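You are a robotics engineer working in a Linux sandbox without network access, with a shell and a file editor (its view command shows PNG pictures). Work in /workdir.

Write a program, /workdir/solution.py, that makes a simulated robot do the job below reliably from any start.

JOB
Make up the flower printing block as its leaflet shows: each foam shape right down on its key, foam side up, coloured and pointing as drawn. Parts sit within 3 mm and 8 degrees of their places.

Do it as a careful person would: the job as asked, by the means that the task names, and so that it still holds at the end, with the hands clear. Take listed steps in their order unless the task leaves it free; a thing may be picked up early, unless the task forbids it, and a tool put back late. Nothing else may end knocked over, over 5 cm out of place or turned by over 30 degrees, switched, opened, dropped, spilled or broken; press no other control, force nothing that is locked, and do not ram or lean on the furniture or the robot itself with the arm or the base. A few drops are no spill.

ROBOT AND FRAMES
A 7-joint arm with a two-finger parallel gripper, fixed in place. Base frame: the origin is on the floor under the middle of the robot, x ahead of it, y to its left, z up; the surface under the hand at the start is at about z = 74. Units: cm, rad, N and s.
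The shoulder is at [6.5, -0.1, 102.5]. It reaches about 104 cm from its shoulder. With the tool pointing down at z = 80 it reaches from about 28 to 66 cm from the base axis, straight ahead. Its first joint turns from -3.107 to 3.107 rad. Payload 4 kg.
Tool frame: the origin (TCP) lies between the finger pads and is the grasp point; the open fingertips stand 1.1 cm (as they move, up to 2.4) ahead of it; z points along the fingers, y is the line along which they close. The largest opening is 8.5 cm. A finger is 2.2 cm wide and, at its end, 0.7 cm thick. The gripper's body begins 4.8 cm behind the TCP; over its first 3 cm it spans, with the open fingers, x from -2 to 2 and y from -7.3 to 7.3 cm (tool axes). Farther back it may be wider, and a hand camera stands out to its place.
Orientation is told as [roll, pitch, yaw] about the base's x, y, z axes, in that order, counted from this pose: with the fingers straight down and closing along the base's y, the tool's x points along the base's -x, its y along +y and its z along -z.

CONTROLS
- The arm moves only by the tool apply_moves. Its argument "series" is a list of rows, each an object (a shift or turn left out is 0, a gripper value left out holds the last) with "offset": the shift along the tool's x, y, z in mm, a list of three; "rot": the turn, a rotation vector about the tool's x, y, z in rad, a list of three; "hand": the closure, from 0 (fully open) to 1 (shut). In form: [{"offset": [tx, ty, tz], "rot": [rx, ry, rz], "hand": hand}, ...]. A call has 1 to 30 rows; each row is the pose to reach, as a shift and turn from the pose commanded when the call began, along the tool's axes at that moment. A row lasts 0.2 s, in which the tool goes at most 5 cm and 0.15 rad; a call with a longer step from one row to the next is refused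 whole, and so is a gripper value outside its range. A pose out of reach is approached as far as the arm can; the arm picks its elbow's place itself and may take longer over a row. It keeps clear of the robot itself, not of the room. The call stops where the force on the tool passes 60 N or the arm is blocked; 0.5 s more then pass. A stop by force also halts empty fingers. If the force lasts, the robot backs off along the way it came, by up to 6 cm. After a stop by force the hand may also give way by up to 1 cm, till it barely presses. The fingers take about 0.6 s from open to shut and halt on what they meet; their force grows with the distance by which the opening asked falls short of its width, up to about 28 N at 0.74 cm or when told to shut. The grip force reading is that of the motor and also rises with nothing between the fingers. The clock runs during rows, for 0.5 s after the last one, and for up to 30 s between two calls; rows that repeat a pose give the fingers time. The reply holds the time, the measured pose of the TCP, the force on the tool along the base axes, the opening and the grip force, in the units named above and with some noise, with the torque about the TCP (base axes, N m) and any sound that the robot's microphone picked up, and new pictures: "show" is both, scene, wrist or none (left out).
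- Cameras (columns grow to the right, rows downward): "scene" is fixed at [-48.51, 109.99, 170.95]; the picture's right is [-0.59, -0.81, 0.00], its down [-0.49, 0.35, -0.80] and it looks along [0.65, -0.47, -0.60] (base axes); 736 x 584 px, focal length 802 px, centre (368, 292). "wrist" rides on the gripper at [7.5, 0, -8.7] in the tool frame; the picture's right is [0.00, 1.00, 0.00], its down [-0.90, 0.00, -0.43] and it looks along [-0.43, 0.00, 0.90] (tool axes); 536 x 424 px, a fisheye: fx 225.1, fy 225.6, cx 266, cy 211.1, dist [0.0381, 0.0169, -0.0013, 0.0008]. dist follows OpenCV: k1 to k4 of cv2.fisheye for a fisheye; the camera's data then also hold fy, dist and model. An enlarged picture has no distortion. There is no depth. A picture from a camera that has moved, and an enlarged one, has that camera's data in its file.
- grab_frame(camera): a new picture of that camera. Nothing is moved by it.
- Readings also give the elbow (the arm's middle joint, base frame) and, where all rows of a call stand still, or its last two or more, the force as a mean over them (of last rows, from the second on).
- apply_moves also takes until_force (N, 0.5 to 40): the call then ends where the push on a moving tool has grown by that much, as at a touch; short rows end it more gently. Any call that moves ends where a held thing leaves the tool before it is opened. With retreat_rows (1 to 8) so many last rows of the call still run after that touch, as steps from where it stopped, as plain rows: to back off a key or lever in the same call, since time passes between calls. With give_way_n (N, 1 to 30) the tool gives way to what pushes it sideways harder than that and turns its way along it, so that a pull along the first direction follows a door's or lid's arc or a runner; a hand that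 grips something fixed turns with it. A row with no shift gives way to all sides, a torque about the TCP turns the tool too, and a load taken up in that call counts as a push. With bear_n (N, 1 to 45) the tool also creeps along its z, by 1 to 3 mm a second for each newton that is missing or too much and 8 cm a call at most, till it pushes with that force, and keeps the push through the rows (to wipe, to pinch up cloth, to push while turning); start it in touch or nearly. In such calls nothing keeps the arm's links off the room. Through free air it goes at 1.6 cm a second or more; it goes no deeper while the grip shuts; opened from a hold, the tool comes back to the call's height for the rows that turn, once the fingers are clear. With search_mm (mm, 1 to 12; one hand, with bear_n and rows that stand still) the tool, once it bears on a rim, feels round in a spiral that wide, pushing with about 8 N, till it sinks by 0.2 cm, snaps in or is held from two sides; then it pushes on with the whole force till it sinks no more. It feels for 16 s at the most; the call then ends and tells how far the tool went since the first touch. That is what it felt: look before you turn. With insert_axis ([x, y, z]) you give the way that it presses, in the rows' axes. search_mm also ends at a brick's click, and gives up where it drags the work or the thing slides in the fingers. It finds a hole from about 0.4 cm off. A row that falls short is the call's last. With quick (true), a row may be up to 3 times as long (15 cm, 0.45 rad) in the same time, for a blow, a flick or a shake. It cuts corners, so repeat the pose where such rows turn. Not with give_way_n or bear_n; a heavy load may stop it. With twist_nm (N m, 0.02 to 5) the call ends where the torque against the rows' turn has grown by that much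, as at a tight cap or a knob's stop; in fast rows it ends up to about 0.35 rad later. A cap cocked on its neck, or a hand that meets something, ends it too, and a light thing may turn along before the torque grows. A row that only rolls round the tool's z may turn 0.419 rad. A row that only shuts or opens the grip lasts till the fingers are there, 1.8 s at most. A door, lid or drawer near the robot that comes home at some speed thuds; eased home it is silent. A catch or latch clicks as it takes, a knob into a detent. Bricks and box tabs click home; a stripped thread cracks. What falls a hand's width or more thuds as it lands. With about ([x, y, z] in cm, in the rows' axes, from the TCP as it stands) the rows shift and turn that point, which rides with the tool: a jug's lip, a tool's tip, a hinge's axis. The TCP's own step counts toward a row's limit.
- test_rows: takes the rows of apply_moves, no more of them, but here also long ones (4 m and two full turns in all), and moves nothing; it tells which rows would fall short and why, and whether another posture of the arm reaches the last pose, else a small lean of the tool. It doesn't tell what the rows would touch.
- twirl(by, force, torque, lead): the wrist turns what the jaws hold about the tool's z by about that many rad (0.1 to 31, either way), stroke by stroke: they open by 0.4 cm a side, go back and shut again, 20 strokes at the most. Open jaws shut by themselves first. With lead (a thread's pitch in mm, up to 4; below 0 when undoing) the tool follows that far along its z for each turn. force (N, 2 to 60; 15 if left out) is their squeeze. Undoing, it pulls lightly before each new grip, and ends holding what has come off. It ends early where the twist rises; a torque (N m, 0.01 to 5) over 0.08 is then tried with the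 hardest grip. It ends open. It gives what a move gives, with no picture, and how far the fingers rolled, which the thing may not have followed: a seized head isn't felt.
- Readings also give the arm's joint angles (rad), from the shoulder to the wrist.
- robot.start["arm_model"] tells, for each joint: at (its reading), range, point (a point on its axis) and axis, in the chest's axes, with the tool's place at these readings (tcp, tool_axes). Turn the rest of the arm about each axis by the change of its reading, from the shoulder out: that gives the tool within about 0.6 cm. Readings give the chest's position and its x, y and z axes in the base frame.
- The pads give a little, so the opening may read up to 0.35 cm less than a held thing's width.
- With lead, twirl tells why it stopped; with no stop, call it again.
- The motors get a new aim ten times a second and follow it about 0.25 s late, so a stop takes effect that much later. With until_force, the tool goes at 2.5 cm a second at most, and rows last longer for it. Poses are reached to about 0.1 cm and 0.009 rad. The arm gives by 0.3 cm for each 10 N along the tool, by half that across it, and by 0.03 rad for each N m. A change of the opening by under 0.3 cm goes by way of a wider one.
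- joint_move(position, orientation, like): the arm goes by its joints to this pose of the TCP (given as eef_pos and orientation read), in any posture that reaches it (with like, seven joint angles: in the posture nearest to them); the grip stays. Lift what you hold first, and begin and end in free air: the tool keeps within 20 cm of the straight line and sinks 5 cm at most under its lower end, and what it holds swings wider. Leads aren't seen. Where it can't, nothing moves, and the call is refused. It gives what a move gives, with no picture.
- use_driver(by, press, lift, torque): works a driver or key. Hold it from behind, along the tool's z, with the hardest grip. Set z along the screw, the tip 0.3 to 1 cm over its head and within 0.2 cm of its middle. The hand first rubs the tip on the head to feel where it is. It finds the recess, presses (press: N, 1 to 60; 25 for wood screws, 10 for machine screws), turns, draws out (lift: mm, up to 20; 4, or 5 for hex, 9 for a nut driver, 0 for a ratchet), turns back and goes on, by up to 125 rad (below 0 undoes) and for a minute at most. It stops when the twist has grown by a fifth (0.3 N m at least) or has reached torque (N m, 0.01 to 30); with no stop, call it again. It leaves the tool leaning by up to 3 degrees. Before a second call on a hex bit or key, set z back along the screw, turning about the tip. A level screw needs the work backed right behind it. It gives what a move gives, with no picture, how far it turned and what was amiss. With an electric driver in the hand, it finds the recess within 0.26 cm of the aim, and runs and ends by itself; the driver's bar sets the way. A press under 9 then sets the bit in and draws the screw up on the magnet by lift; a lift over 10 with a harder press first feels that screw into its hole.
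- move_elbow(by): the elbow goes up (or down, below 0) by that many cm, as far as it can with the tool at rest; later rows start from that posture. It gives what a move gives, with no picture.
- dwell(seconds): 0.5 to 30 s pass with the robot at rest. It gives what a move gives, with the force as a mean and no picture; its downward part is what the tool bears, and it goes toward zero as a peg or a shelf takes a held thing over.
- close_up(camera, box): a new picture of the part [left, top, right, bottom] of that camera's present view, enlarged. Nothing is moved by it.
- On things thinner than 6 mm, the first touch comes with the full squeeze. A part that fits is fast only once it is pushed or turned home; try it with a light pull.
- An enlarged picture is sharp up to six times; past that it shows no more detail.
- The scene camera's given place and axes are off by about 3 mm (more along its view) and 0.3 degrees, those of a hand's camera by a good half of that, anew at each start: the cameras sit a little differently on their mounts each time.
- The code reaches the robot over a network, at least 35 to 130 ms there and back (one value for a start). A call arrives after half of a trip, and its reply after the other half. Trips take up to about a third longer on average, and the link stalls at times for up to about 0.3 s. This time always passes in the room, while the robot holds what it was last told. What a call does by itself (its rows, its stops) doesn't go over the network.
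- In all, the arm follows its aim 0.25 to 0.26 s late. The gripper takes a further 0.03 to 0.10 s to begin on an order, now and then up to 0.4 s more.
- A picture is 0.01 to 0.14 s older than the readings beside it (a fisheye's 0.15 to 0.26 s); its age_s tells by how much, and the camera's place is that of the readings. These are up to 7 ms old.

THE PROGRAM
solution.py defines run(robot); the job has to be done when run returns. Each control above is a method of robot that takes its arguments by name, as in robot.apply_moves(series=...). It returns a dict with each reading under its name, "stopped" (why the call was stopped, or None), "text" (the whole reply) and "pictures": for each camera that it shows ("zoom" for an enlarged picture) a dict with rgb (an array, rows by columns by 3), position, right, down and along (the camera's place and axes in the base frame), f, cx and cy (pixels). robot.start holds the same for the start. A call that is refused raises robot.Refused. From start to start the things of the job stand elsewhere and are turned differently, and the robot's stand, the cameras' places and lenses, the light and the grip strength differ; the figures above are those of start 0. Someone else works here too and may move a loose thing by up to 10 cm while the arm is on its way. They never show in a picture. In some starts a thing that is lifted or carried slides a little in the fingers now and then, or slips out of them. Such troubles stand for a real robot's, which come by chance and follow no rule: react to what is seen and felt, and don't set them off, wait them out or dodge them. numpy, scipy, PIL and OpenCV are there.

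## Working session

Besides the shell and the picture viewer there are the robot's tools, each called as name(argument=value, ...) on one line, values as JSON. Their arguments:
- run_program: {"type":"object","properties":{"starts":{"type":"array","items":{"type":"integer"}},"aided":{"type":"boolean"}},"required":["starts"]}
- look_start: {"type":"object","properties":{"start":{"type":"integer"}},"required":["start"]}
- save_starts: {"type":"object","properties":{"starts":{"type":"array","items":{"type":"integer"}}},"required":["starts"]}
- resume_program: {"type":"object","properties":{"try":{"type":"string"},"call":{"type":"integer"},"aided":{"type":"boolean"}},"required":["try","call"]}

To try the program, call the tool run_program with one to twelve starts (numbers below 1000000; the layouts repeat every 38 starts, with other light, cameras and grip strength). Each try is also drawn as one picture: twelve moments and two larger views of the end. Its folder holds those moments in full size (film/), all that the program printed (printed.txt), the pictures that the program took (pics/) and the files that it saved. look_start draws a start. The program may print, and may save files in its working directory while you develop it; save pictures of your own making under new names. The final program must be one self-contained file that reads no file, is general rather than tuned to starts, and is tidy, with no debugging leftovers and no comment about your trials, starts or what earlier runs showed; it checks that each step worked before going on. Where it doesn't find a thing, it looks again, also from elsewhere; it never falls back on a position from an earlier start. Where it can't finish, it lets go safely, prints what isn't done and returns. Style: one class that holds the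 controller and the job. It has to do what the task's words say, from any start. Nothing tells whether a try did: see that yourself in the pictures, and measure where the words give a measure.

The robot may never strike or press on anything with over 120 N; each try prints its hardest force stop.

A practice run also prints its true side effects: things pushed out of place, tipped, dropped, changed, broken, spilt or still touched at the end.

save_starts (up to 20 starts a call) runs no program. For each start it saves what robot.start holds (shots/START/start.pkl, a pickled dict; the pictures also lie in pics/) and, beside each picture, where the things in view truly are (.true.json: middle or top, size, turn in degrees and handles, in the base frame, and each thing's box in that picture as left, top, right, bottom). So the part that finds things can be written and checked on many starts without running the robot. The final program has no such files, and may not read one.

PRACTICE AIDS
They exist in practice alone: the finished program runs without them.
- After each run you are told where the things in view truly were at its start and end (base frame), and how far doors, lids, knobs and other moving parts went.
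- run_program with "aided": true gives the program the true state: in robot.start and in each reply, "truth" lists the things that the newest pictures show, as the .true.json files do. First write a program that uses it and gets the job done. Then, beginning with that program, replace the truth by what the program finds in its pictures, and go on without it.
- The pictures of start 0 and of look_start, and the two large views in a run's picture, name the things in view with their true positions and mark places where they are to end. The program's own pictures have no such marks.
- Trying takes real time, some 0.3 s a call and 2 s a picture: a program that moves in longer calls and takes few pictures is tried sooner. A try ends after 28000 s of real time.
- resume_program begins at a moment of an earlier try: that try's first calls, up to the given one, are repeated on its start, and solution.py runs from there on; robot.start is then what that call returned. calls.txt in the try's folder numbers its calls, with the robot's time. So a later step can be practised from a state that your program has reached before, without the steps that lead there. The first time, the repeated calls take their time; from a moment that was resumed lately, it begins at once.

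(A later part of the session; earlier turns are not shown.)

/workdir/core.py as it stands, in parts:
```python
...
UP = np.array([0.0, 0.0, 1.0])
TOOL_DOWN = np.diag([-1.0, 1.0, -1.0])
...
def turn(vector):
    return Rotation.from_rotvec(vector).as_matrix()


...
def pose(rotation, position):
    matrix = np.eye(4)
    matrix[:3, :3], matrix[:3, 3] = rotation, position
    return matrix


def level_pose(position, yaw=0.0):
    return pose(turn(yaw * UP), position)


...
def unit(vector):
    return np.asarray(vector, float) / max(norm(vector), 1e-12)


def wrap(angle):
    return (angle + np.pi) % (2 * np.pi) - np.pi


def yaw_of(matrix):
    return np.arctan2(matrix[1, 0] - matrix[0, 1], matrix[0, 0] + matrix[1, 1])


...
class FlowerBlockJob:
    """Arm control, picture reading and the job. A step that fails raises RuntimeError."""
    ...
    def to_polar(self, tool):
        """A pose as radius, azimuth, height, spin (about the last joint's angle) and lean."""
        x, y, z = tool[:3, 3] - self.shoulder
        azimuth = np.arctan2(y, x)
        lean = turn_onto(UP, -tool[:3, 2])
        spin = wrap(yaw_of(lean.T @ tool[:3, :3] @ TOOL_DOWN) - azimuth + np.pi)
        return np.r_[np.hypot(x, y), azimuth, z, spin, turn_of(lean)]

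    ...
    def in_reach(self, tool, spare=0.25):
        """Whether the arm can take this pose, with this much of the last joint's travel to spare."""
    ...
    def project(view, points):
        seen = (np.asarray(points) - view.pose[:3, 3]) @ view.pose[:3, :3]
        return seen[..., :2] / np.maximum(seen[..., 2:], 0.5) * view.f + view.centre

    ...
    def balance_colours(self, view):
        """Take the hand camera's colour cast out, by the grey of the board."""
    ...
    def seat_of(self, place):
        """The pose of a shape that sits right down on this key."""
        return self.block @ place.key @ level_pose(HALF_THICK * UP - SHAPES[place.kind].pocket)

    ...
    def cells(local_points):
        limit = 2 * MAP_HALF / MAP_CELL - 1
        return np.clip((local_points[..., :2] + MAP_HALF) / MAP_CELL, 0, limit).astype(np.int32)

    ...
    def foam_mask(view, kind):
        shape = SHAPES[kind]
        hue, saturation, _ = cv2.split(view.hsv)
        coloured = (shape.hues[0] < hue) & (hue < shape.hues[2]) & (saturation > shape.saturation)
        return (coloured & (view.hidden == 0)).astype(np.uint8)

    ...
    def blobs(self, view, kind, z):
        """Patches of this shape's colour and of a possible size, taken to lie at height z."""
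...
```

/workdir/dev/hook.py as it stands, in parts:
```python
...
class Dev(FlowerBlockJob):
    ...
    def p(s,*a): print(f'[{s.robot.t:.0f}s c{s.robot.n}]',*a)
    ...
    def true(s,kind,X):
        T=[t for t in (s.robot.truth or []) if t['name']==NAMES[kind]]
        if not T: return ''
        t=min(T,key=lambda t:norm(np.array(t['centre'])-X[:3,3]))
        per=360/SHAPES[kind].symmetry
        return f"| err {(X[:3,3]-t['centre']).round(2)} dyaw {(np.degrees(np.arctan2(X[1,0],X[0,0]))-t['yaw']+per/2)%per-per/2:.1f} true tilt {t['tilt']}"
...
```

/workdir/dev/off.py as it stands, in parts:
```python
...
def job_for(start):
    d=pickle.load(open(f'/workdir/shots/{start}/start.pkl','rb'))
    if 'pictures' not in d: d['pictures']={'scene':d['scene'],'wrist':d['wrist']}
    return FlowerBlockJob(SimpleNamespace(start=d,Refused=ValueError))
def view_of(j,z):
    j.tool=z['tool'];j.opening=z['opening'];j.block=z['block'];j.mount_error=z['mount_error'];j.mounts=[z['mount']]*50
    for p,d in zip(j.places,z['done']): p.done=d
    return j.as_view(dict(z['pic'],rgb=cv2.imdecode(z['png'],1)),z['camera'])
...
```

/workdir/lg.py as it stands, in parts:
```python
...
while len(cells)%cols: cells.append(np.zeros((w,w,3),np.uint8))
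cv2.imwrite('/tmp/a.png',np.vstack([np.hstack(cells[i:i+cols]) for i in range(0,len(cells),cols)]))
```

```bash
cd /workdir && grep -n -B2 -A14 "inspect stem" runs/026_start46/out.txt | cut -c1-260 | head -90
```

```text
85-[612s c438]   check leaf [-0.046, -0.027, -0.025, -0.002, 0.012] pic 138
86-[612s c438]   CHECK FAILED unseen stem pic 138
87:[619s c444] inspect stem NONE at [ 0.  -4.8] pic 141 None
88-[637s c458] survey (0,) leaf [23, -18] 1.8; pink [-1, 8] 2.7; pot [10, 2] 2.9; rain [-15, -9] 0.2; rain [18, 17] 0.2
89-[652s c470] survey (1,) cent [31, -2] 2.4; cent [35, 7] 2.7; leaf [23, -18] 2.2; pot [3, 13] 2.7; purp [4, 10] 2.2; rain [-14, -9] 0.1; rain [18, 18] 0.2
90-[668s c482] survey (2,) cent [38, 6] 1.9; leaf [24, -18] 1.4; pink [-4, 10] 2.0; pot [1, -5] 2.3; pot [-2, -9] 2.6; pot [-38, 1] 2.8; rain [-15, -9] 0.1; rain [19, 17] 0.2
91-No loose stem is to be seen.
92-[668s c482]   UNWIND from [-0.97  0.27 -1.9   2.23  0.23  0.66  1.38]
93-[680s c491]   unwound [ 0.87  0.3  -0.03  1.45  0.01  1.38 -0.01]
94-[689s c497]   check pot [0.021, -0.008, -0.038, 0.006, 0.017] pic 163
95-[689s c497]   check leaf [0.027, 0.014, -0.023, 0.001, 0.017] pic 163
96-[689s c497]   check leaf [-0.043, -0.011, 0.033, -0.004, 0.014] pic 163
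97-[689s c497]   CHECK FAILED unseen stem pic 163
98-[696s c503] inspect raindrop [-14.4  -9.1  -1. ] tilt 0 flat True match 0.97 pic 166 
99-[709s c512]   hold True [-0.01  0.    0.  ] [0.  0.3 0.6] pic 170 
100-[715s c514]   press gap 0.01 [0.04 0.02] [-0.4 -1.2  4.2]
101-[726s c523]   block moved [0.1  0.03] -0.09
--
119-[808s c585]   check pink petal [-0.02, -0.037, -0.011, -0.001, 0.015] pic 192
120-[808s c585]   check pink petal [-0.013, -0.03, -0.07, 0.007, 0.018] pic 192
121:[815s c591] inspect stem NONE at [-0.  -4.8] pic 195 None
122-[833s c605] survey (0,) cent [36, -10] 1.5; leaf [24, -18] 1.8; leaf [6, -4] 1.9; rain [-9, 11] 0.2
123-[848s c617] survey (1,) cent [-2, 5] 2.2; leaf [23, -18] 1.9
124-[864s c629] survey (2,) cent [33, -5] 2.7; leaf [24, -18] 1.6; pot [-2, -11] 1.7; pot [-38, -13] 2.9; stem [24, -18] 2.9
125:[871s c635] inspect stem [ 23.4 -17.4  -1.8] tilt 87 flat False match 0.94 pic 217 
126-[871s c635]   plan n11 cost 10.84 w 5.60 open 7.0 direct False lean 25 cpu 0.8
127-[878s c638]   confirm tilt 87 flat False match 0.94 
128-[884s c643]   hold True [ 0.02  0.   -0.  ] [ 0.  -0.1 -0. ] pic 221 
129-[886s c645]   bare True [ 17. -10.] pic 222
130-[895s c651]   set down, lean 40
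131:[902s c657] inspect stem [ 17.1 -10.2  -0.9] tilt 87 flat False match 0.90 pic 223 
132-[902s c657]   plan n68 cost 9.98 w 1.30 open 2.7 direct False lean 3 cpu 1.0
133-[908s c660]   confirm tilt 87 flat False match 0.89 
134-[913s c665]   hold True [0.07 0.02 0.  ] [ 0.   0.1 -0.3] pic 227 
135-[915s c667]   bare True [23. -5.] pic 228
136-[928s c675]   set down, lean 0
137:[934s c681] inspect stem [23.  -4.4 -0.8] tilt 86 flat False match 0.93 pic 229 
138-[934s c681]   plan n87 cost 6.00 w 5.60 open 7.0 direct False lean 35 cpu 1.0
139-   test_rows: would fall short: row 16, 17, 18, 19, 20 (row 16: joint 7 at its end (1 is at the shoulder); short by 0.1 cm and 0.873 rad; another posture of the arm reaches the last po
140-[938s c685]   confirm tilt 86 flat False match 0.90 
141-[943s c690]   hold True [-0.    0.01  0.  ] [-0.   0.   0.2] pic 233 
142-[945s c692]   bare True [21.  5.] pic 234
143-[958s c700]   set down, lean 0
144:[965s c706] inspect stem [21.   5.6 -0.9] tilt 86 flat False match 0.93 pic 235 
145-[965s c706]   plan n93 cost 9.93 w 1.30 open 2.7 direct False lean 4 cpu 1.0
146-[969s c709]   confirm tilt 86 flat False match 0.91 
147-[974s c714]   hold True [-0.    0.02  0.  ] [-0.   0.1  0.2] pic 239 
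148-[976s c716]   bare True [17.  -2.5] pic 240
149-[989s c724]   set down, lean 0
150:[995s c730] inspect stem [17.  -1.9 -0.9] tilt 86 flat False match 0.93 pic 241 
151-[995s c730]   plan n81 cost 9.94 w 1.30 open 2.7 direct False lean 4 cpu 1.0
152-[999s c733]   confirm tilt 86 flat False match 0.91 
153-[1005s c738]   hold True [0.03 0.02 0.  ] [-0.   0.   0.5] pic 245 
154-[1007s c740]   bare True [21.  -7.5] pic 246
155-[1020s c748]   set down, lean 0
156:[1025s c754] inspect stem [21.1 -6.9 -0.9] tilt 86 flat False match 0.94 pic 247 
157-[1025s c754]   plan n79 cost 9.93 w 1.30 open 2.7 direct False lean 4 cpu 1.0
158-[1030s c757]   confirm tilt 86 flat False match 0.92 
159-[1035s c762]   hold True [-0.02  0.01  0.  ] [-0.   0.1 -0.1] pic 251 
160-[1037s c764]   bare True [19.   2.5] pic 252
161-[1050s c772]   set down, lean 0
162:[1056s c778] inspect stem [18.9  3.1 -0.9] tilt 86 flat False match 0.94 pic 253 
163-[1056s c778]   plan n91 cost 9.92 w 1.30 open 2.7 direct False lean 4 cpu 1.1
164-[1061s c781]   confirm tilt 86 flat False match 0.92 
165-[1066s c786]   hold True [-0.03  0.02  0.  ] [-0.   0.1  0.1] pic 257 
166-[1068s c788]   bare True [17. -5.] pic 258
167-[1081s c796]   set down, lean 0
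168:[1087s c802] inspect stem [17.  -4.6 -0.9] tilt 86 flat False match 0.93 pic 259 
169-[1087s c802]   plan n83 cost 9.94 w 1.30 open 2.7 direct False lean 4 cpu 1.1
170-[1091s c805]   confirm tilt 86 flat False match 0.92 
171-[1096s c810]   hold True [0.02 0.02 0.  ] [-0.1  0.1 -0. ] pic 263 
172-[1098s c812]   bare True [ 21. -10.] pic 264
173-[1111s c820]   set down, lean 0
174:[1117s c826] inspect stem [21.  -9.5 -0.8] tilt 84 flat False match 0.89 pic 265 
175-[1117s c826]   plan n79 cost 9.96 w 1.30 open 2.7 direct False lean 6 cpu 1.1
176-[1121s c829]   confirm tilt 85 flat False match 0.86 
177-[1127s c834]   hold True [0.04 0.01 0.  ] [-0.   0.   0.1] pic 269 
178-[1129s c836]   bare True [19.  0.] pic 270
179-[1141s c844]   set down, lean 0
180:[1147s c850] inspect stem [19.   0.4 -0.9] tilt 86 flat False match 0.93 pic 271 
181-[1147s c850]   plan n96 cost 9.93 w 1.30 open 2.7 direct False lean 4 cpu 1.1
182-[1151s c853]   confirm tilt 86 flat False match 0.92 
183-[1157s c858]   hold True [-0.11  0.02  0.  ] [0.  0.1 0. ] pic 275 
184-[1159s c860]   bare True [17.  -7.5] pic 276
185-[1172s c868]   set down, lean 0
186-[1179s c874]   check pot [-0.047, 0.002, -0.19, 0.005, 0.021] pic 277
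187-[1179s c874]   check leaf [-0.014, 0.06, -0.182, 0.005, 0.022] pic 277
188-[1179s c874]   check leaf [0.049, 0.011, -0.163, -0.003, 0.012] pic 277
189-[1179s c874]   CHECK FAILED unseen stem pic 277
190:[1186s c880] inspect stem NONE at [-0.  -4.8] pic 280 None
```

```bash
cd /workdir && cat dev/off.py; cat > /tmp/t1.py <<'E'
import sys,pickle; sys.path.insert(0,'/workdir'); sys.path.insert(0,'/workdir/dev')
from core import *
class R:
    Refused=KeyError
    start=pickle.load(open('/workdir/shots/7/start.pkl','rb'))
j=FlowerBlockJob(R())
print(j.shoulder,j.upper_arm,j.forearm,j.hand_length)
j.block=level_pose([47.4,1.8,76.5],-np.pi/2)
pl=[p for p in j.places if p.kind=='pot'][0]
seat=j.seat_of(pl); print(seat[:3,3])
for flip in (0,np.pi):
    tool=pose(turn((yaw_of(seat)+flip)*UP)@TOOL_DOWN,seat[:3,3]+1.75*UP)
    to_wrist = tool[:3, 3] - j.hand_length * tool[:3, 2] - j.shoulder
    span=norm(to_wrist); along=to_wrist/span
    ahead = (span ** 2 + j.upper_arm ** 2 - j.forearm ** 2) / (2 * span)
    elbow = ahead * along + np.sqrt(j.upper_arm ** 2 - ahead ** 2) * unit(UP - along[2] * along)
    x, y, z = unit(to_wrist - elbow) @ tool[:3, :3]
    print(j.in_reach(tool,.3),j.to_polar(tool).round(2),span,np.arccos(z),np.arctan2(y,x))
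m=R.start['arm_model']; print({k:np.round(v,2).tolist() for k,v in m.items()})
E
python /tmp/t1.py
```

```text
import sys,pickle; sys.path.insert(0,'/workdir')
from core import *
np.set_printoptions(suppress=True,linewidth=200)
def job_for(start):
    d=pickle.load(open(f'/workdir/shots/{start}/start.pkl','rb'))
    if 'pictures' not in d: d['pictures']={'scene':d['scene'],'wrist':d['wrist']}
    return FlowerBlockJob(SimpleNamespace(start=d,Refused=ValueError))
def view_of(j,z):
    j.tool=z['tool'];j.opening=z['opening'];j.block=z['block'];j.mount_error=z['mount_error'];j.mounts=[z['mount']]*50
    for p,d in zip(j.places,z['done']): p.done=d
    return j.as_view(dict(z['pic'],rgb=cv2.imdecode(z['png'],1)),z['camera'])
def draw(j,v,kind,T,col=(255,255,255),im=None):
    if im is None: im=(255*(v.rgb[...,::-1]/255.)**.6).astype(np.uint8).copy()
    a,b=j.foam_edges(SHAPES[kind],transform(inv(T),v.pose[:3,3]))
    for p,q in zip(j.project(v,transform(T,a)),j.project(v,transform(T,b))): cv2.line(im,tuple((p*16).astype(int).tolist()),tuple((q*16).astype(int).tolist()),col,1,cv2.LINE_AA,4)
    return im
[  6.     0.   102.49] 42.07294380002426 31.445535454178547 30.95000807754337
[37.1   1.8  77.15]
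False [ 31.15   0.06 -23.59   1.51   0.     0.     0.  ] 32.00968164323887 0.3531640262917773 1.5129830108688949
False [ 31.15   0.06 -23.59  -1.63   0.     0.     0.  ] 32.00968164323887 0.3531640262917773 -1.6286096427208983Traceback (most recent call last):
  File "/tmp/t1.py", line 19, in <module>
    m=R.start['arm_model']; print({k:np.round(v,2).tolist() for k,v in m.items()})
                                     ~~~~~~~~^^^^^
    return _wrapfunc(a, 'round', decimals=decimals, out=out)
    return _wrapit(obj, method, *args, **kwds)
    result = getattr(arr, method)(*args, **kwds)
numpy._core._exceptions._UFuncOutputCastingError: Cannot cast ufunc 'multiply' output from dtype('float64') to dtype('bool') with casting rule 'same_kind'
```

```bash
cd /workdir && ls shots/7 shots/7/pics; cat > /tmp/t2.py <<'E'
import sys,pickle,json,glob,os; sys.path.insert(0,'/workdir/dev')
from off import *
rows=[]
for d in sorted(os.listdir('shots'),key=int):
    j=job_for(d)
    T=[]
    for f in glob.glob(f'shots/{d}/pics/*true.json'):
        x=json.load(open(f)); T+= x if isinstance(x,list) else x.get('things',x)
    b=[t for t in T if t['name']=='printing block']
    if not b: print(d,'no block'); continue
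    b=b[0]
    j.block=level_pose([*b['centre'][:2],76.5],np.radians(b['yaw']))
    out=[]
    for pl in j.places:
        seat=j.seat_of(pl); 
        tool=pose(turn((yaw_of(seat))*UP)@TOOL_DOWN,seat[:3,3]+1.75*UP)
        to_wrist = tool[:3, 3] - j.hand_length * tool[:3, 2] - j.shoulder
        span=norm(to_wrist); along=to_wrist/span
        ahead = (span ** 2 + j.upper_arm ** 2 - j.forearm ** 2) / (2 * span)
        elbow = ahead * along + np.sqrt(j.upper_arm ** 2 - ahead ** 2) * unit(UP - along[2] * along)
        x, y, z = unit(to_wrist - elbow) @ tool[:3, :3]
        out.append((span,np.arccos(z)))
    out=np.array(out)
    rel=wrap(yaw_of(j.block)-np.arctan2(*(j.block[:2,3]-j.shoulder[:2])[::-1]))
    print(d,int(d)%38,'sh',j.shoulder.round(1),'r %.1f'%norm((j.block[:3,3]-j.shoulder)[:2]),'rel %.0f'%np.degrees(rel),'span',out[:,0].min().round(1),out[:,0].max().round(1),'bend',out[:,1].min().round(2),out[:,1].max().round(2))
E
python /tmp/t2.py
```

```text
shots/7:
pics
start.pkl

shots/7/pics:
000_scene.json
000_scene.png
000_scene.true.json
000_wrist.json
000_wrist.png
000_wrist.true.json
0 0 sh [  6.   -0.  102.5] r 53.3 rel -91 span 43.6 64.6 bend 0.59 1.1
1 no block
2 2 sh [  6.    0.  102.5] r 54.4 rel -102 span 45.0 66.6 bend 0.62 1.17
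3 3 sh [  6.    0.  102.5] r 54.4 rel -102 span 45.0 66.6 bend 0.62 1.17
4 no block
5 5 sh [  6.    0.  102.5] r 54.4 rel -102 span 45.0 66.6 bend 0.62 1.17
6 no block
7 7 sh [  6.    0.  102.5] r 41.5 rel -93 span 32.1 53.2 bend 0.36 0.8
8 no block
9 no block
10 10 sh [  6.    0.  102.5] r 49.5 rel -110 span 40.7 62.2 bend 0.53 1.03
11 11 sh [  6.    0.  102.5] r 48.6 rel -97 span 39.1 60.5 bend 0.5 0.98
12 no block
13 13 sh [  6.   -0.  102.5] r 59.3 rel -101 span 49.8 71.4 bend 0.72 1.39
14 14 sh [  6.    0.  102.5] r 41.5 rel -93 span 32.1 53.2 bend 0.36 0.8
15 no block
16 16 sh [  6.   -0.  102.5] r 55.7 rel -107 span 46.5 68.2 bend 0.65 1.23
17 no block
18 18 sh [  6.    0.  102.5] r 55.6 rel -107 span 46.5 68.1 bend 0.65 1.23
19 19 sh [  6.    0.  102.5] r 41.6 rel -93 span 32.2 53.2 bend 0.36 0.8
20 20 sh [  6.    0.  102.5] r 42.1 rel -100 span 32.8 54.3 bend 0.37 0.82
21 21 sh [  6.    0.  102.5] r 41.6 rel -86 span 32.2 53.4 bend 0.36 0.8
22 22 sh [  6.   -0.  102.5] r 42.1 rel -100 span 32.8 54.3 bend 0.37 0.82
23 23 sh [  6.    0.  102.5] r 43.2 rel -106 span 34.2 55.7 bend 0.4 0.86
24 24 sh [  6.    0.  102.5] r 53.6 rel -97 span 44.0 65.4 bend 0.6 1.13
25 no block
26 26 sh [  6.    0.  102.5] r 48.6 rel -97 span 39.1 60.5 bend 0.5 0.98
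27 27 sh [  6.    0.  102.5] r 52.7 rel -114 span 44.1 65.5 bend 0.6 1.13
38 0 sh [  6.    0.  102.5] r 53.3 rel -91 span 43.6 64.6 bend 0.59 1.1
41 3 sh [  6.    0.  102.5] r 54.4 rel -102 span 45.0 66.6 bend 0.62 1.17
42 4 sh [  6.    0.  102.5] r 48.5 rel -131 span 42.0 61.4 bend 0.56 1.01
43 5 sh [  6.   -0.  102.5] r 54.4 rel -102 span 45.0 66.6 bend 0.62 1.17
44 no block
46 8 sh [  6.    0.  102.5] r 49.6 rel -103 span 40.3 61.9 bend 0.52 1.02
47 9 sh [  6.    0.  102.5] r 42.1 rel -100 span 32.8 54.2 bend 0.37 0.82
48 10 sh [  6.   -0.  102.5] r 49.5 rel -110 span 40.7 62.2 bend 0.53 1.03
49 11 sh [  6.    0.  102.5] r 48.6 rel -97 span 39.1 60.5 bend 0.5 0.98
50 12 sh [  6.   -0.  102.5] r 48.3 rel -92 span 38.7 59.7 bend 0.49 0.96
53 15 sh [  6.    0.  102.5] r 54.4 rel -102 span 45.0 66.6 bend 0.62 1.17
54 16 sh [  6.    0.  102.5] r 55.7 rel -107 span 46.5 68.1 bend 0.65 1.23
55 17 sh [  6.   -0.  102.5] r 41.6 rel -86 span 32.2 53.3 bend 0.36 0.8
56 18 sh [  6.    0.  102.5] r 55.6 rel -107 span 46.5 68.1 bend 0.65 1.23
57 no block
58 20 sh [  6.    0.  102.5] r 42.1 rel -100 span 32.8 54.3 bend 0.37 0.82
59 21 sh [  6.    0.  102.5] r 41.6 rel -86 span 32.2 53.4 bend 0.36 0.8
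60 22 sh [  6.   -0.  102.5] r 42.1 rel -100 span 32.8 54.3 bend 0.37 0.82
61 23 sh [  6.   -0.  102.5] r 43.2 rel -106 span 34.2 55.8 bend 0.4 0.86
62 no block
76 0 sh [  6.    0.  102.5] r 53.2 rel -91 span 43.6 64.6 bend 0.59 1.1
77 1 sh [  6.    0.  102.5] r 49.5 rel -110 span 40.7 62.2 bend 0.53 1.03
78 no block
79 no block
80 4 sh [  6.   -0.  102.5] r 48.5 rel -131 span 42.0 61.4 bend 0.56 1.01
81 5 sh [  6.    0.  102.5] r 54.4 rel -102 span 45.0 66.6 bend 0.62 1.17
82 6 sh [  6.   -0.  102.5] r 58.3 rel -91 span 48.6 69.6 bend 0.69 1.29
83 7 sh [  6.    0.  102.5] r 41.5 rel -93 span 32.1 53.2 bend 0.36 0.8
84 8 sh [  6.    0.  102.5] r 49.6 rel -103 span 40.3 61.9 bend 0.52 1.02
85 9 sh [  6.    0.  102.5] r 42.1 rel -100 span 32.8 54.2 bend 0.37 0.82
86 10 sh [  6.    0.  102.5] r 49.5 rel -110 span 40.7 62.2 bend 0.53 1.03
87 11 sh [  6.    0.  102.5] r 48.6 rel -97 span 39.1 60.5 bend 0.5 0.98
88 no block
89 13 sh [  6.   -0.  102.5] r 59.3 rel -101 span 49.7 71.4 bend 0.72 1.39
90 14 sh [  6.   -0.  102.5] r 41.6 rel -93 span 32.1 53.2 bend 0.36 0.8
91 15 sh [  6.    0.  102.5] r 54.4 rel -102 span 45.0 66.6 bend 0.62 1.17
92 no block
93 17 sh [  6.   -0.  102.5] r 41.6 rel -86 span 32.2 53.4 bend 0.36 0.8
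94 18 sh [  6.    0.  102.5] r 55.6 rel -107 span 46.5 68.1 bend 0.65 1.23
95 19 sh [  6.    0.  102.5] r 41.5 rel -93 span 32.1 53.2 bend 0.36 0.8
114 0 sh [  6.    0.  102.5] r 53.3 rel -91 span 43.6 64.6 bend 0.59 1.1
115 no block
116 2 sh [  6.    0.  102.5] r 54.4 rel -102 span 45.0 66.6 bend 0.62 1.17
117 3 sh [  6.    0.  102.5] r 54.4 rel -102 span 45.0 66.6 bend 0.62 1.17
118 4 sh [  6.    0.  102.5] r 48.5 rel -131 span 42.0 61.4 bend 0.56 1.01
119 5 sh [  6.   -0.  102.5] r 54.4 rel -102 span 45.0 66.6 bend 0.62 1.17
120 no block
121 7 sh [  6.    0.  102.5] r 41.5 rel -93 span 32.1 53.2 bend 0.36 0.8
122 8 sh [  6.    0.  102.5] r 49.6 rel -103 span 40.3 61.9 bend 0.52 1.02
123 9 sh [  6.    0.  102.5] r 42.1 rel -100 span 32.8 54.2 bend 0.37 0.82
124 10 sh [  6.    0.  102.5] r 49.5 rel -110 span 40.7 62.2 bend 0.53 1.03
125 11 sh [  6.    0.  102.5] r 48.6 rel -97 span 39.1 60.5 bend 0.5 0.98
126 12 sh [  6.    0.  102.5] r 48.2 rel -92 span 38.7 59.7 bend 0.49 0.96
127 no block
128 14 sh [  6.    0.  102.5] r 41.5 rel -93 span 32.1 53.2 bend 0.36 0.8
129 no block
130 16 sh [  6.    0.  102.5] r 55.6 rel -107 span 46.5 68.1 bend 0.65 1.23
131 17 sh [  6.   -0.  102.5] r 41.6 rel -86 span 32.2 53.4 bend 0.36 0.8
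132 18 sh [  6.    0.  102.5] r 55.7 rel -107 span 46.5 68.1 bend 0.65 1.23
133 19 sh [  6.    0.  102.5] r 41.5 rel -93 span 32.1 53.2 bend 0.36 0.8
```

```bash
cd /workdir && cut -c1-200 runs/026_start22/out.txt | head -120
```

```text
[9s c5] coarse [47.38  6.98 76.5 ] -89.94
[38s c27] block [47.454  7.047 76.497] -89.96 mount [ 0.089  0.042 -0.015] [ 0.0001 -0.0011  0.    ]
[54s c39] survey () cent [-21, -12] 0.2; cent [39, 6] 2.1; cent [34, 0] 2.5; leaf [24, 8] 0.2; leaf [-11, -20] 0.9; pink [14, -11] 0.8; pink [-28, 12] 1.6; pink [-33, -17] 2.0; pot [14, -2] 0.2; pot [
[62s c45] inspect centre [-20.8 -11.6  -1. ] tilt 0 flat True match 0.96 pic 20 
[74s c54]   hold True [0.03 0.   0.  ] [ 0.   0.5 -0.4] pic 24 
[79s c56]   press gap 0.59 [0.02 0.06] [-0.5 -0.6  1.4]
[83s c58]   press gap 0.57 [0.03 0.01] [-0.5 -0.2  1. ]
[87s c60]   press gap -0.02 [ 0.01 -0.05] [ 0.5 -2.1  4.5]
[98s c69]   check centre [0.011, -0.006, -0.084, 0.002, 0.013] pic 25
[107s c75] inspect purple petal [10.7 21.3 -1.9] tilt 0 flat True match 0.96 pic 28 
[123s c84]   hold True [0.04 0.02 0.  ] [-0.   0.3 -0.9] pic 32 
[128s c86]   press gap 0.03 [0.03 0.  ] [ 1.6 -1.7  3.4]
[139s c95]   check purple petal [-0.053, 0.039, -0.149, -0.008, 0.02] pic 33
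[149s c103] inspect purple petal [ 23.5 -14.8  -0.9] tilt 0 flat True match 0.97 pic 36 
[149s c103]   plan n17 cost 2.29 w 2.56 open 4.0 direct False lean 8 cpu 0.2
[159s c111]   hold True [ 0.  0. -0.] [-0.1 -0.2 -0.3] pic 41 
[161s c113]   bare True [23. -5.] pic 42
[170s c119]   set down, lean 8
[176s c125] inspect purple petal [23.  -5.  -0.9] tilt 0 flat True match 0.95 pic 43 
[179s c128]   confirm tilt 0 flat True match 0.95 
[188s c134]   hold True [ 0.09 -0.01  0.  ] [ 0.   0.3 -0.7] pic 47 
[193s c136]   press gap 0.11 [-0.   -0.05] [-0.7  0.   0.6]
[205s c145]   check purple petal [0.017, 0.008, -0.057, 0.008, 0.019] pic 48
[213s c151] inspect purple petal [-28.7  -3.   -1. ] tilt 0 flat True match 0.94 pic 51 
[219s c154]   confirm tilt 0 flat True match 0.95 
[232s c160]   hold True [-0.03  0.    0.  ] [0.  0.4 0.1] pic 55 
[237s c162]   press gap -0.03 [-0.01 -0.  ] [ 0.2 -0.9  3.3]
[249s c171]   check purple petal [-0.008, -0.039, -0.115, 0.004, 0.012] pic 56
[259s c179] inspect pink petal [ 13.6 -10.6  -1. ] tilt 0 flat True match 0.96 pic 59 
[259s c179]   plan n7 cost 2.28 w 2.56 open 4.0 direct False lean 8 cpu 0.1
[269s c187]   hold True [-0.03 -0.   -0.  ] [ 0.1 -0.2 -0.1] pic 64 
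[271s c189]   bare True [23.  -7.5] pic 65
[279s c195]   set down, lean 8
[288s c203] inspect pink petal [23.  -7.5 -1. ] tilt 0 flat True match 0.97 pic 66 
[288s c203]   plan n8 cost 2.22 w 2.56 open 4.0 direct False lean 8 cpu 0.1
[297s c211]   hold True [0.06 0.   0.  ] [ 0.   0.1 -0.3] pic 71 
[301s c213]   bare True [-17.  -5.] pic 72
[309s c219]   set down, lean 8
[311s c221] inspect pink petal [-17.   -5.   -0.9] tilt 0 flat True match 0.99 pic 73 
[325s c230]   hold True [ 0.06  0.01 -0.  ] [-0.  -0.4  0.5] pic 75 
[331s c232]   press gap -0.03 [ 0.08 -0.02] [-0.8 -0.6  3. ]
[342s c241]   check pink petal [-0.015, 0.056, -0.031, 0.008, 0.019] pic 76
[345s c243] inspect pink petal [-27.9  11.9  -0.9] tilt 0 flat True match 0.99 pic 79 
[348s c246]   confirm tilt 0 flat True match 0.94 
[364s c253]   hold True [0.1 0.  0. ] [ 0.1  0.2 -0.4] pic 81 
[370s c255]   press gap 0.03 [ 0.04 -0.01] [-1.  -0.8  3.9]
[382s c264]   check pink petal [0.06, 0.013, -0.044, 0.0, 0.013] pic 82
[390s c270] inspect pink petal [-33.8 -17.7  -1.9] tilt 0 flat True match 0.96 pic 85 
[406s c279]   hold True [-0.02  0.02 -0.  ] [ 0.1 -0.2 -1.1] pic 89 
[412s c281]   press gap -0.06 [ 0.03 -0.02] [0.1 0.3 3.5]
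[423s c290]   check pink petal [-0.033, -0.002, -0.101, -0.004, 0.018] pic 90
[430s c296]   check centre [0.018, 0.027, -0.079, 0.031, 0.019] pic 93
[430s c296]   check purple petal [0.013, 0.051, -0.093, -0.005, 0.02] pic 93
[430s c296]   check purple petal [0.01, -0.027, -0.068, 0.006, 0.02] pic 93
[430s c296]   check purple petal [0.0, -0.002, -0.087, 0.005, 0.017] pic 93
[430s c296]   check pink petal [-0.129, 0.064, 0.109, 0.0, 0.051] pic 93
[430s c296]   check pink petal [0.035, -0.023, -0.028, -0.005, 0.031] pic 93
[430s c296]   check pink petal [-0.009, 0.026, -0.062, -0.001, 0.023] pic 93
[433s c298] inspect pot [13.8 -1.4 -0.9] tilt 0 flat True match 0.99 pic 96 
[433s c298]   plan n6 cost 2.46 w 3.40 open 4.8 direct False lean 0 cpu 0.1
[444s c306]   hold True [0.08 0.   0.  ] [0.  0.1 0.4] pic 98 
[446s c308]   bare True [21.  -2.5] pic 99
[454s c314]   set down, lean 0
[457s c318] inspect pot [21.1 -2.6 -0.9] tilt 0 flat True match 0.99 pic 100 
[457s c318]   plan n6 cost 2.05 w 3.40 open 4.8 direct False lean 0 cpu 0.1
[466s c326]   hold True [0.07 0.02 0.  ] [0.1 1.1 0.2] pic 103 
[468s c328]   bare True [ 23. -10.] pic 104
[475s c334]   set down, lean 4
[477s c336] inspect pot [ 23.1 -10.   -0.9] tilt 0 flat True match 0.99 pic 105 
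[477s c336]   plan n11 cost 2.24 w 3.40 open 4.8 direct False lean 8 cpu 0.1
[486s c344]   hold True [0.03 0.01 0.  ] [ 0.   0.3 -0.1] pic 107 
[488s c346]   bare True [17.  -2.5] pic 108
[496s c352]   set down, lean 8
[499s c356] inspect pot [17.1 -2.5 -0.9] tilt 0 flat True match 0.99 pic 109 
[499s c356]   plan n10 cost 2.05 w 3.40 open 4.8 direct False lean 0 cpu 0.1
[507s c364]   hold True [0.03 0.01 0.  ] [0.1 0.3 0.3] pic 112 
[509s c366]   bare True [23.  -7.5] pic 113
[517s c372]   set down, lean 4
[518s c374] inspect pot [23.  -7.4 -0.9] tilt 0 flat True match 0.99 pic 114 
[518s c374]   plan n8 cost 2.24 w 3.40 open 4.8 direct False lean 8 cpu 0.1
[526s c382]   hold True [0.02 0.   0.  ] [0.1 0.6 0.8] pic 116 
[528s c384]   bare True [17.  0.] pic 117
[536s c390]   set down, lean 8
[538s c392] inspect pot [17.  -0.  -0.9] tilt 0 flat True match 0.99 pic 118 
[538s c392]   plan n10 cost 2.04 w 3.40 open 4.8 direct False lean 0 cpu 0.1
[546s c400]   hold True [0.04 0.01 0.  ] [0.1 0.4 0.3] pic 120 
[548s c402]   bare True [23. -5.] pic 121
[556s c408]   set down, lean 1
[559s c412] inspect pot [23.1 -5.  -0.9] tilt 0 flat True match 0.99 pic 122 
[559s c412]   plan n10 cost 2.05 w 3.40 open 4.8 direct False lean 0 cpu 0.1
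[568s c420]   hold True [0.02 0.01 0.  ] [-0.   0.7  0. ] pic 125 
[570s c422]   bare True [17.   2.5] pic 126
[578s c428]   set down, lean 1
[580s c432] inspect pot [17.   2.5 -0.9] tilt 0 flat True match 0.99 pic 127 
[580s c432]   plan n10 cost 2.04 w 3.40 open 4.8 direct False lean 0 cpu 0.1
[589s c440]   hold True [0.01 0.02 0.  ] [-0.1  0.3  0.7] pic 130 
[591s c442]   bare True [19. -5.] pic 131
[599s c448]   set down, lean 0
[600s c450] inspect pot [19.1 -4.9 -0.9] tilt 0 flat True match 0.99 pic 132 
[600s c450]   plan n6 cost 2.03 w 3.40 open 4.8 direct False lean 0 cpu 0.1
[608s c458]   hold True [0.03 0.01 0.  ] [-0.1  0.3  0.1] pic 134 
[610s c460]   bare True [17.  5.] pic 135
[618s c466]   set down, lean 0
[621s c470] inspect pot [17.1  5.  -0.9] tilt 0 flat True match 0.99 pic 136 
[621s c470]   plan n10 cost 2.04 w 3.40 open 4.8 direct False lean 0 cpu 0.1
[630s c478]   hold True [ 0.02  0.01 -0.  ] [-0.2 -0.1  0.1] pic 139 
[632s c480]   bare True [21.  -2.5] pic 140
[639s c486]   set down, lean 0
[648s c494] inspect leaf [24.1  7.8 -1. ] tilt 0 flat True match 0.97 pic 141 
[663s c503]   hold True [-0.2   0.01  0.23] [ 0.  -1.6 -0. ] pic 146 
[672s c505]   press gap 0.33 [-0.1   0.01] [ 0.  -0.1  0.3]
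   search: stopped in row 3: it sank and bears again, or is held from two sides; the commanded pose is now the measured one
[681s c506]   SEARCH gap -0.42 [ 0.26 -0.31] [ 0.  -0.3  1. ]
[693s c515]   block moved [0.07 0.1 ] 0.18
[693s c515]   check leaf [0.1, 0.016, -0.21, -0.011, 0.027] pic 147
[702s c521] inspect leaf [-12.  -19.8  -1.9] tilt 0 flat True match 0.94 pic 150 
[702s c521]   plan n13 cost 2.88 w 2.28 open 3.7 direct False lean 16 cpu 0.1
[707s c524]   confirm tilt 0 flat True match 0.95 
[713s c529]   hold True [ 0.01 -0.    0.  ] [ 0.1 -0.2  1.1] pic 154 
[715s c531]   bare False [-17. -10.] pic 155
```

```bash
cd /workdir && cat > /tmp/t3.py <<'E'
import sys,pickle; sys.path.insert(0,'/workdir/dev')
from off import *
L=pickle.load(open('runs/026_start46/log.pkl','rb'))
j=job_for(46)
P=np.array([36.2,13.1,74.7]); cells=[]
for i,z in enumerate(L[:222]):
    if z['camera']!='wrist' or z['block'] is None: continue
    if i<14: continue
    if not any(t in z['tag'] for t in('survey','inspect stem')): continue
    j.colour_gains=np.ones(3,np.float32)
    v=view_of(j,L[1]); j.block=z['block']; j.balance_colours(v)
    v=view_of(j,z); p=j.project(v,P)
    h,w=v.hidden.shape
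    if not(20<p[0]<w-20 and 20<p[1]<h-20): continue
    r=int(4*v.f/norm(P-v.pose[:3,3]))
    x0,y0=int(p[0]),int(p[1]); sl=np.s_[max(0,y0-r):y0+r,max(0,x0-r):x0+r]
    m=(j.foam_mask(v,'stem')|j.foam_mask(v,'leaf'))[sl]>0
    print(i,z['tag'],j.colour_gains.round(2),m.sum(),np.percentile(v.hsv[sl][m],[10,50,90],axis=0).T.round(2).tolist() if m.sum() else '',[(k,round(b.area,2),round(float(b.off_hue))) for k in('stem','leaf') for b in j.blobs(v,k,75.5) if norm(b.position-P)<4])
    c=cv2.resize(np.clip(v.rgb[sl],0,255).astype(np.uint8)[...,::-1],(200,200)); cv2.putText(c,str(i),(3,12),0,.45,(0,255,255)); cells.append(c)
while len(cells)%6: cells.append(cells[0]*0)
cv2.imwrite('/tmp/a.png',np.vstack([np.hstack(cells[i:i+6]) for i in range(0,len(cells),6)]))
E
python /tmp/t3.py; grep -n "survey\|stem" runs/026_start46/out.txt | cut -c1-330 | head -12
```

```text
18 survey  [0.83 1.   1.18] 282 [[85.69, 109.41, 121.42], [0.32, 0.43, 0.47], [0.18, 0.19, 0.21]] [('leaf', 1.6, 5)]
123 survey leaf [0.83 1.   1.18] 117 [[75.84, 85.08, 90.29], [0.36, 0.42, 0.45], [0.18, 0.19, 0.21]] []
124 survey leaf [0.83 1.   1.18] 220 [[82.38, 103.54, 114.3], [0.32, 0.41, 0.45], [0.18, 0.19, 0.22]] [('leaf', 1.51, 2)]
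125 survey leaf [0.83 1.   1.18] 114 [[79.33, 95.89, 107.04], [0.34, 0.42, 0.46], [0.16, 0.18, 0.21]] [('leaf', 1.41, 10)]
126 survey leaf [0.83 1.   1.18] 48 [[75.59, 84.11, 91.1], [0.35, 0.41, 0.44], [0.16, 0.19, 0.21]] []
129 survey leaf [0.83 1.   1.18] 14 [[73.62, 78.01, 80.0], [0.37, 0.39, 0.41], [0.21, 0.21, 0.22]] []
130 survey leaf [0.83 1.   1.18] 191 [[84.74, 100.85, 111.82], [0.32, 0.4, 0.44], [0.21, 0.22, 0.24]] [('leaf', 1.4, 3)]
131 survey leaf [0.83 1.   1.18] 65 [[76.94, 85.98, 92.45], [0.35, 0.41, 0.44], [0.16, 0.19, 0.21]] []
136 survey leaf [0.83 1.   1.18] 265 [[83.02, 107.63, 119.58], [0.33, 0.43, 0.47], [0.16, 0.18, 0.2]] [('leaf', 1.84, 3)]
148 survey stem [0.83 1.   1.18] 132 [[78.69, 86.74, 92.8], [0.34, 0.41, 0.45], [0.19, 0.2, 0.23]] [('leaf', 1.23, 20)]
149 survey stem [0.83 1.   1.18] 229 [[83.25, 103.28, 114.45], [0.32, 0.41, 0.46], [0.18, 0.19, 0.21]] [('leaf', 1.54, 1)]
150 survey stem [0.83 1.   1.18] 41 [[80.6, 94.47, 108.65], [0.35, 0.42, 0.46], [0.14, 0.21, 0.23]] []
151 survey stem [0.83 1.   1.18] 56 [[74.26, 84.41, 91.5], [0.36, 0.42, 0.45], [0.14, 0.19, 0.21]] []
154 survey stem [0.83 1.   1.18] 34 [[73.68, 77.37, 80.47], [0.38, 0.41, 0.43], [0.18, 0.19, 0.2]] []
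155 survey stem [0.83 1.   1.18] 199 [[82.65, 99.53, 110.67], [0.33, 0.42, 0.46], [0.18, 0.19, 0.21]] [('leaf', 1.58, 6)]
156 survey stem [0.83 1.   1.18] 69 [[76.48, 85.14, 91.42], [0.34, 0.4, 0.43], [0.17, 0.21, 0.23]] []
161 survey stem [0.83 1.   1.18] 267 [[82.3, 109.45, 120.1], [0.33, 0.42, 0.45], [0.19, 0.2, 0.22]] [('leaf', 1.76, 3)]
202 survey stem [0.83 1.   1.18] 86 [[75.85, 82.24, 85.11], [0.34, 0.4, 0.42], [0.21, 0.22, 0.24]] []
203 survey stem [0.83 1.   1.18] 208 [[82.2, 102.13, 111.55], [0.32, 0.42, 0.47], [0.17, 0.18, 0.2]] [('leaf', 1.55, 3)]
208 survey stem [0.83 1.   1.18] 108 [[74.12, 86.32, 90.61], [0.34, 0.41, 0.44], [0.19, 0.2, 0.22]] []
209 survey stem [0.83 1.   1.18] 233 [[82.12, 103.29, 114.98], [0.33, 0.41, 0.46], [0.19, 0.19, 0.21]] [('leaf', 1.54, 1)]
210 survey stem [0.83 1.   1.18] 243 [[81.45, 102.62, 112.76], [0.33, 0.42, 0.46], [0.19, 0.2, 0.22]] [('leaf', 1.94, 4)]
215 survey stem [0.83 1.   1.18] 484 [[85.2, 116.95, 129.55], [0.38, 0.47, 0.52], [0.14, 0.19, 0.2]] [('stem', 2.85, 20), ('leaf', 2.83, 10)]
217 inspect stem [0.83 1.   1.18] 4012 [[97.19, 129.38, 131.86], [0.46, 0.53, 0.55], [0.14, 0.19, 0.2]] [('stem', 2.89, 9)]
218 inspect stem [0.83 1.   1.18] 8389 [[104.41, 125.14, 131.85], [0.48, 0.53, 0.55], [0.11, 0.18, 0.2]] [('stem', 4.35, 12), ('leaf', 4.39, 17)]
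219 inspect stem [0.83 1.   1.18] 4755 [[106.21, 130.74, 132.36], [0.44, 0.54, 0.55], [0.18, 0.19, 0.2]] [('stem', 2.47, 7)]
3:[54s c39] survey () cent [-26, -6] 0.2; leaf [-11, -19] 0.1; leaf [29, 1] 0.1; leaf [24, -18] 1.9; pink [26, 12] 0.1; pink [-17, 14] 0.1; pink [-17, -19] 0.2; pot [14, -5] 0.2; purp [-14, 8] 0.1; purp [-28, -17] 0.2; purp [5, -17] 0.3; rain [18, 17] 0.1; rain [-14, -9] 0.2
77:[559s c399] survey (0,) leaf [23, -18] 1.8; pot [10, -2] 2.9; rain [-14, -9] 0.1; rain [18, 17] 0.2
78:[575s c411] survey (1,) leaf [23, -18] 2.2; purp [4, 10] 2.3; purp [4, -1] 2.4; rain [-15, -9] 0.1; rain [18, 18] 0.2
81:[604s c432] survey (2,) cent [38, 6] 1.8; cent [33, -3] 2.9; leaf [23, -18] 1.5; pink [-3, -1] 2.1; pot [10, -1] 2.5; pot [-2, -9] 2.6; pot [1, -5] 2.7; pot [10, 4] 2.8; pot [8, 10] 2.9; rain [-15, -9] 0.1; rain [19, 17] 0.2
82:No loose stem is to be seen.
86:[612s c438]   CHECK FAILED unseen stem pic 138
87:[619s c444] inspect stem NONE at [ 0.  -4.8] pic 141 None
88:[637s c458] survey (0,) leaf [23, -18] 1.8; pink [-1, 8] 2.7; pot [10, 2] 2.9; rain [-15, -9] 0.2; rain [18, 17] 0.2
89:[652s c470] survey (1,) cent [31, -2] 2.4; cent [35, 7] 2.7; leaf [23, -18] 2.2; pot [3, 13] 2.7; purp [4, 10] 2.2; rain [-14, -9] 0.1; rain [18, 18] 0.2
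90:[668s c482] survey (2,) cent [38, 6] 1.9; leaf [24, -18] 1.4; pink [-4, 10] 2.0; pot [1, -5] 2.3; pot [-2, -9] 2.6; pot [-38, 1] 2.8; rain [-15, -9] 0.1; rain [19, 17] 0.2
91:No loose stem is to be seen.
97:[689s c497]   CHECK FAILED unseen stem pic 163
```

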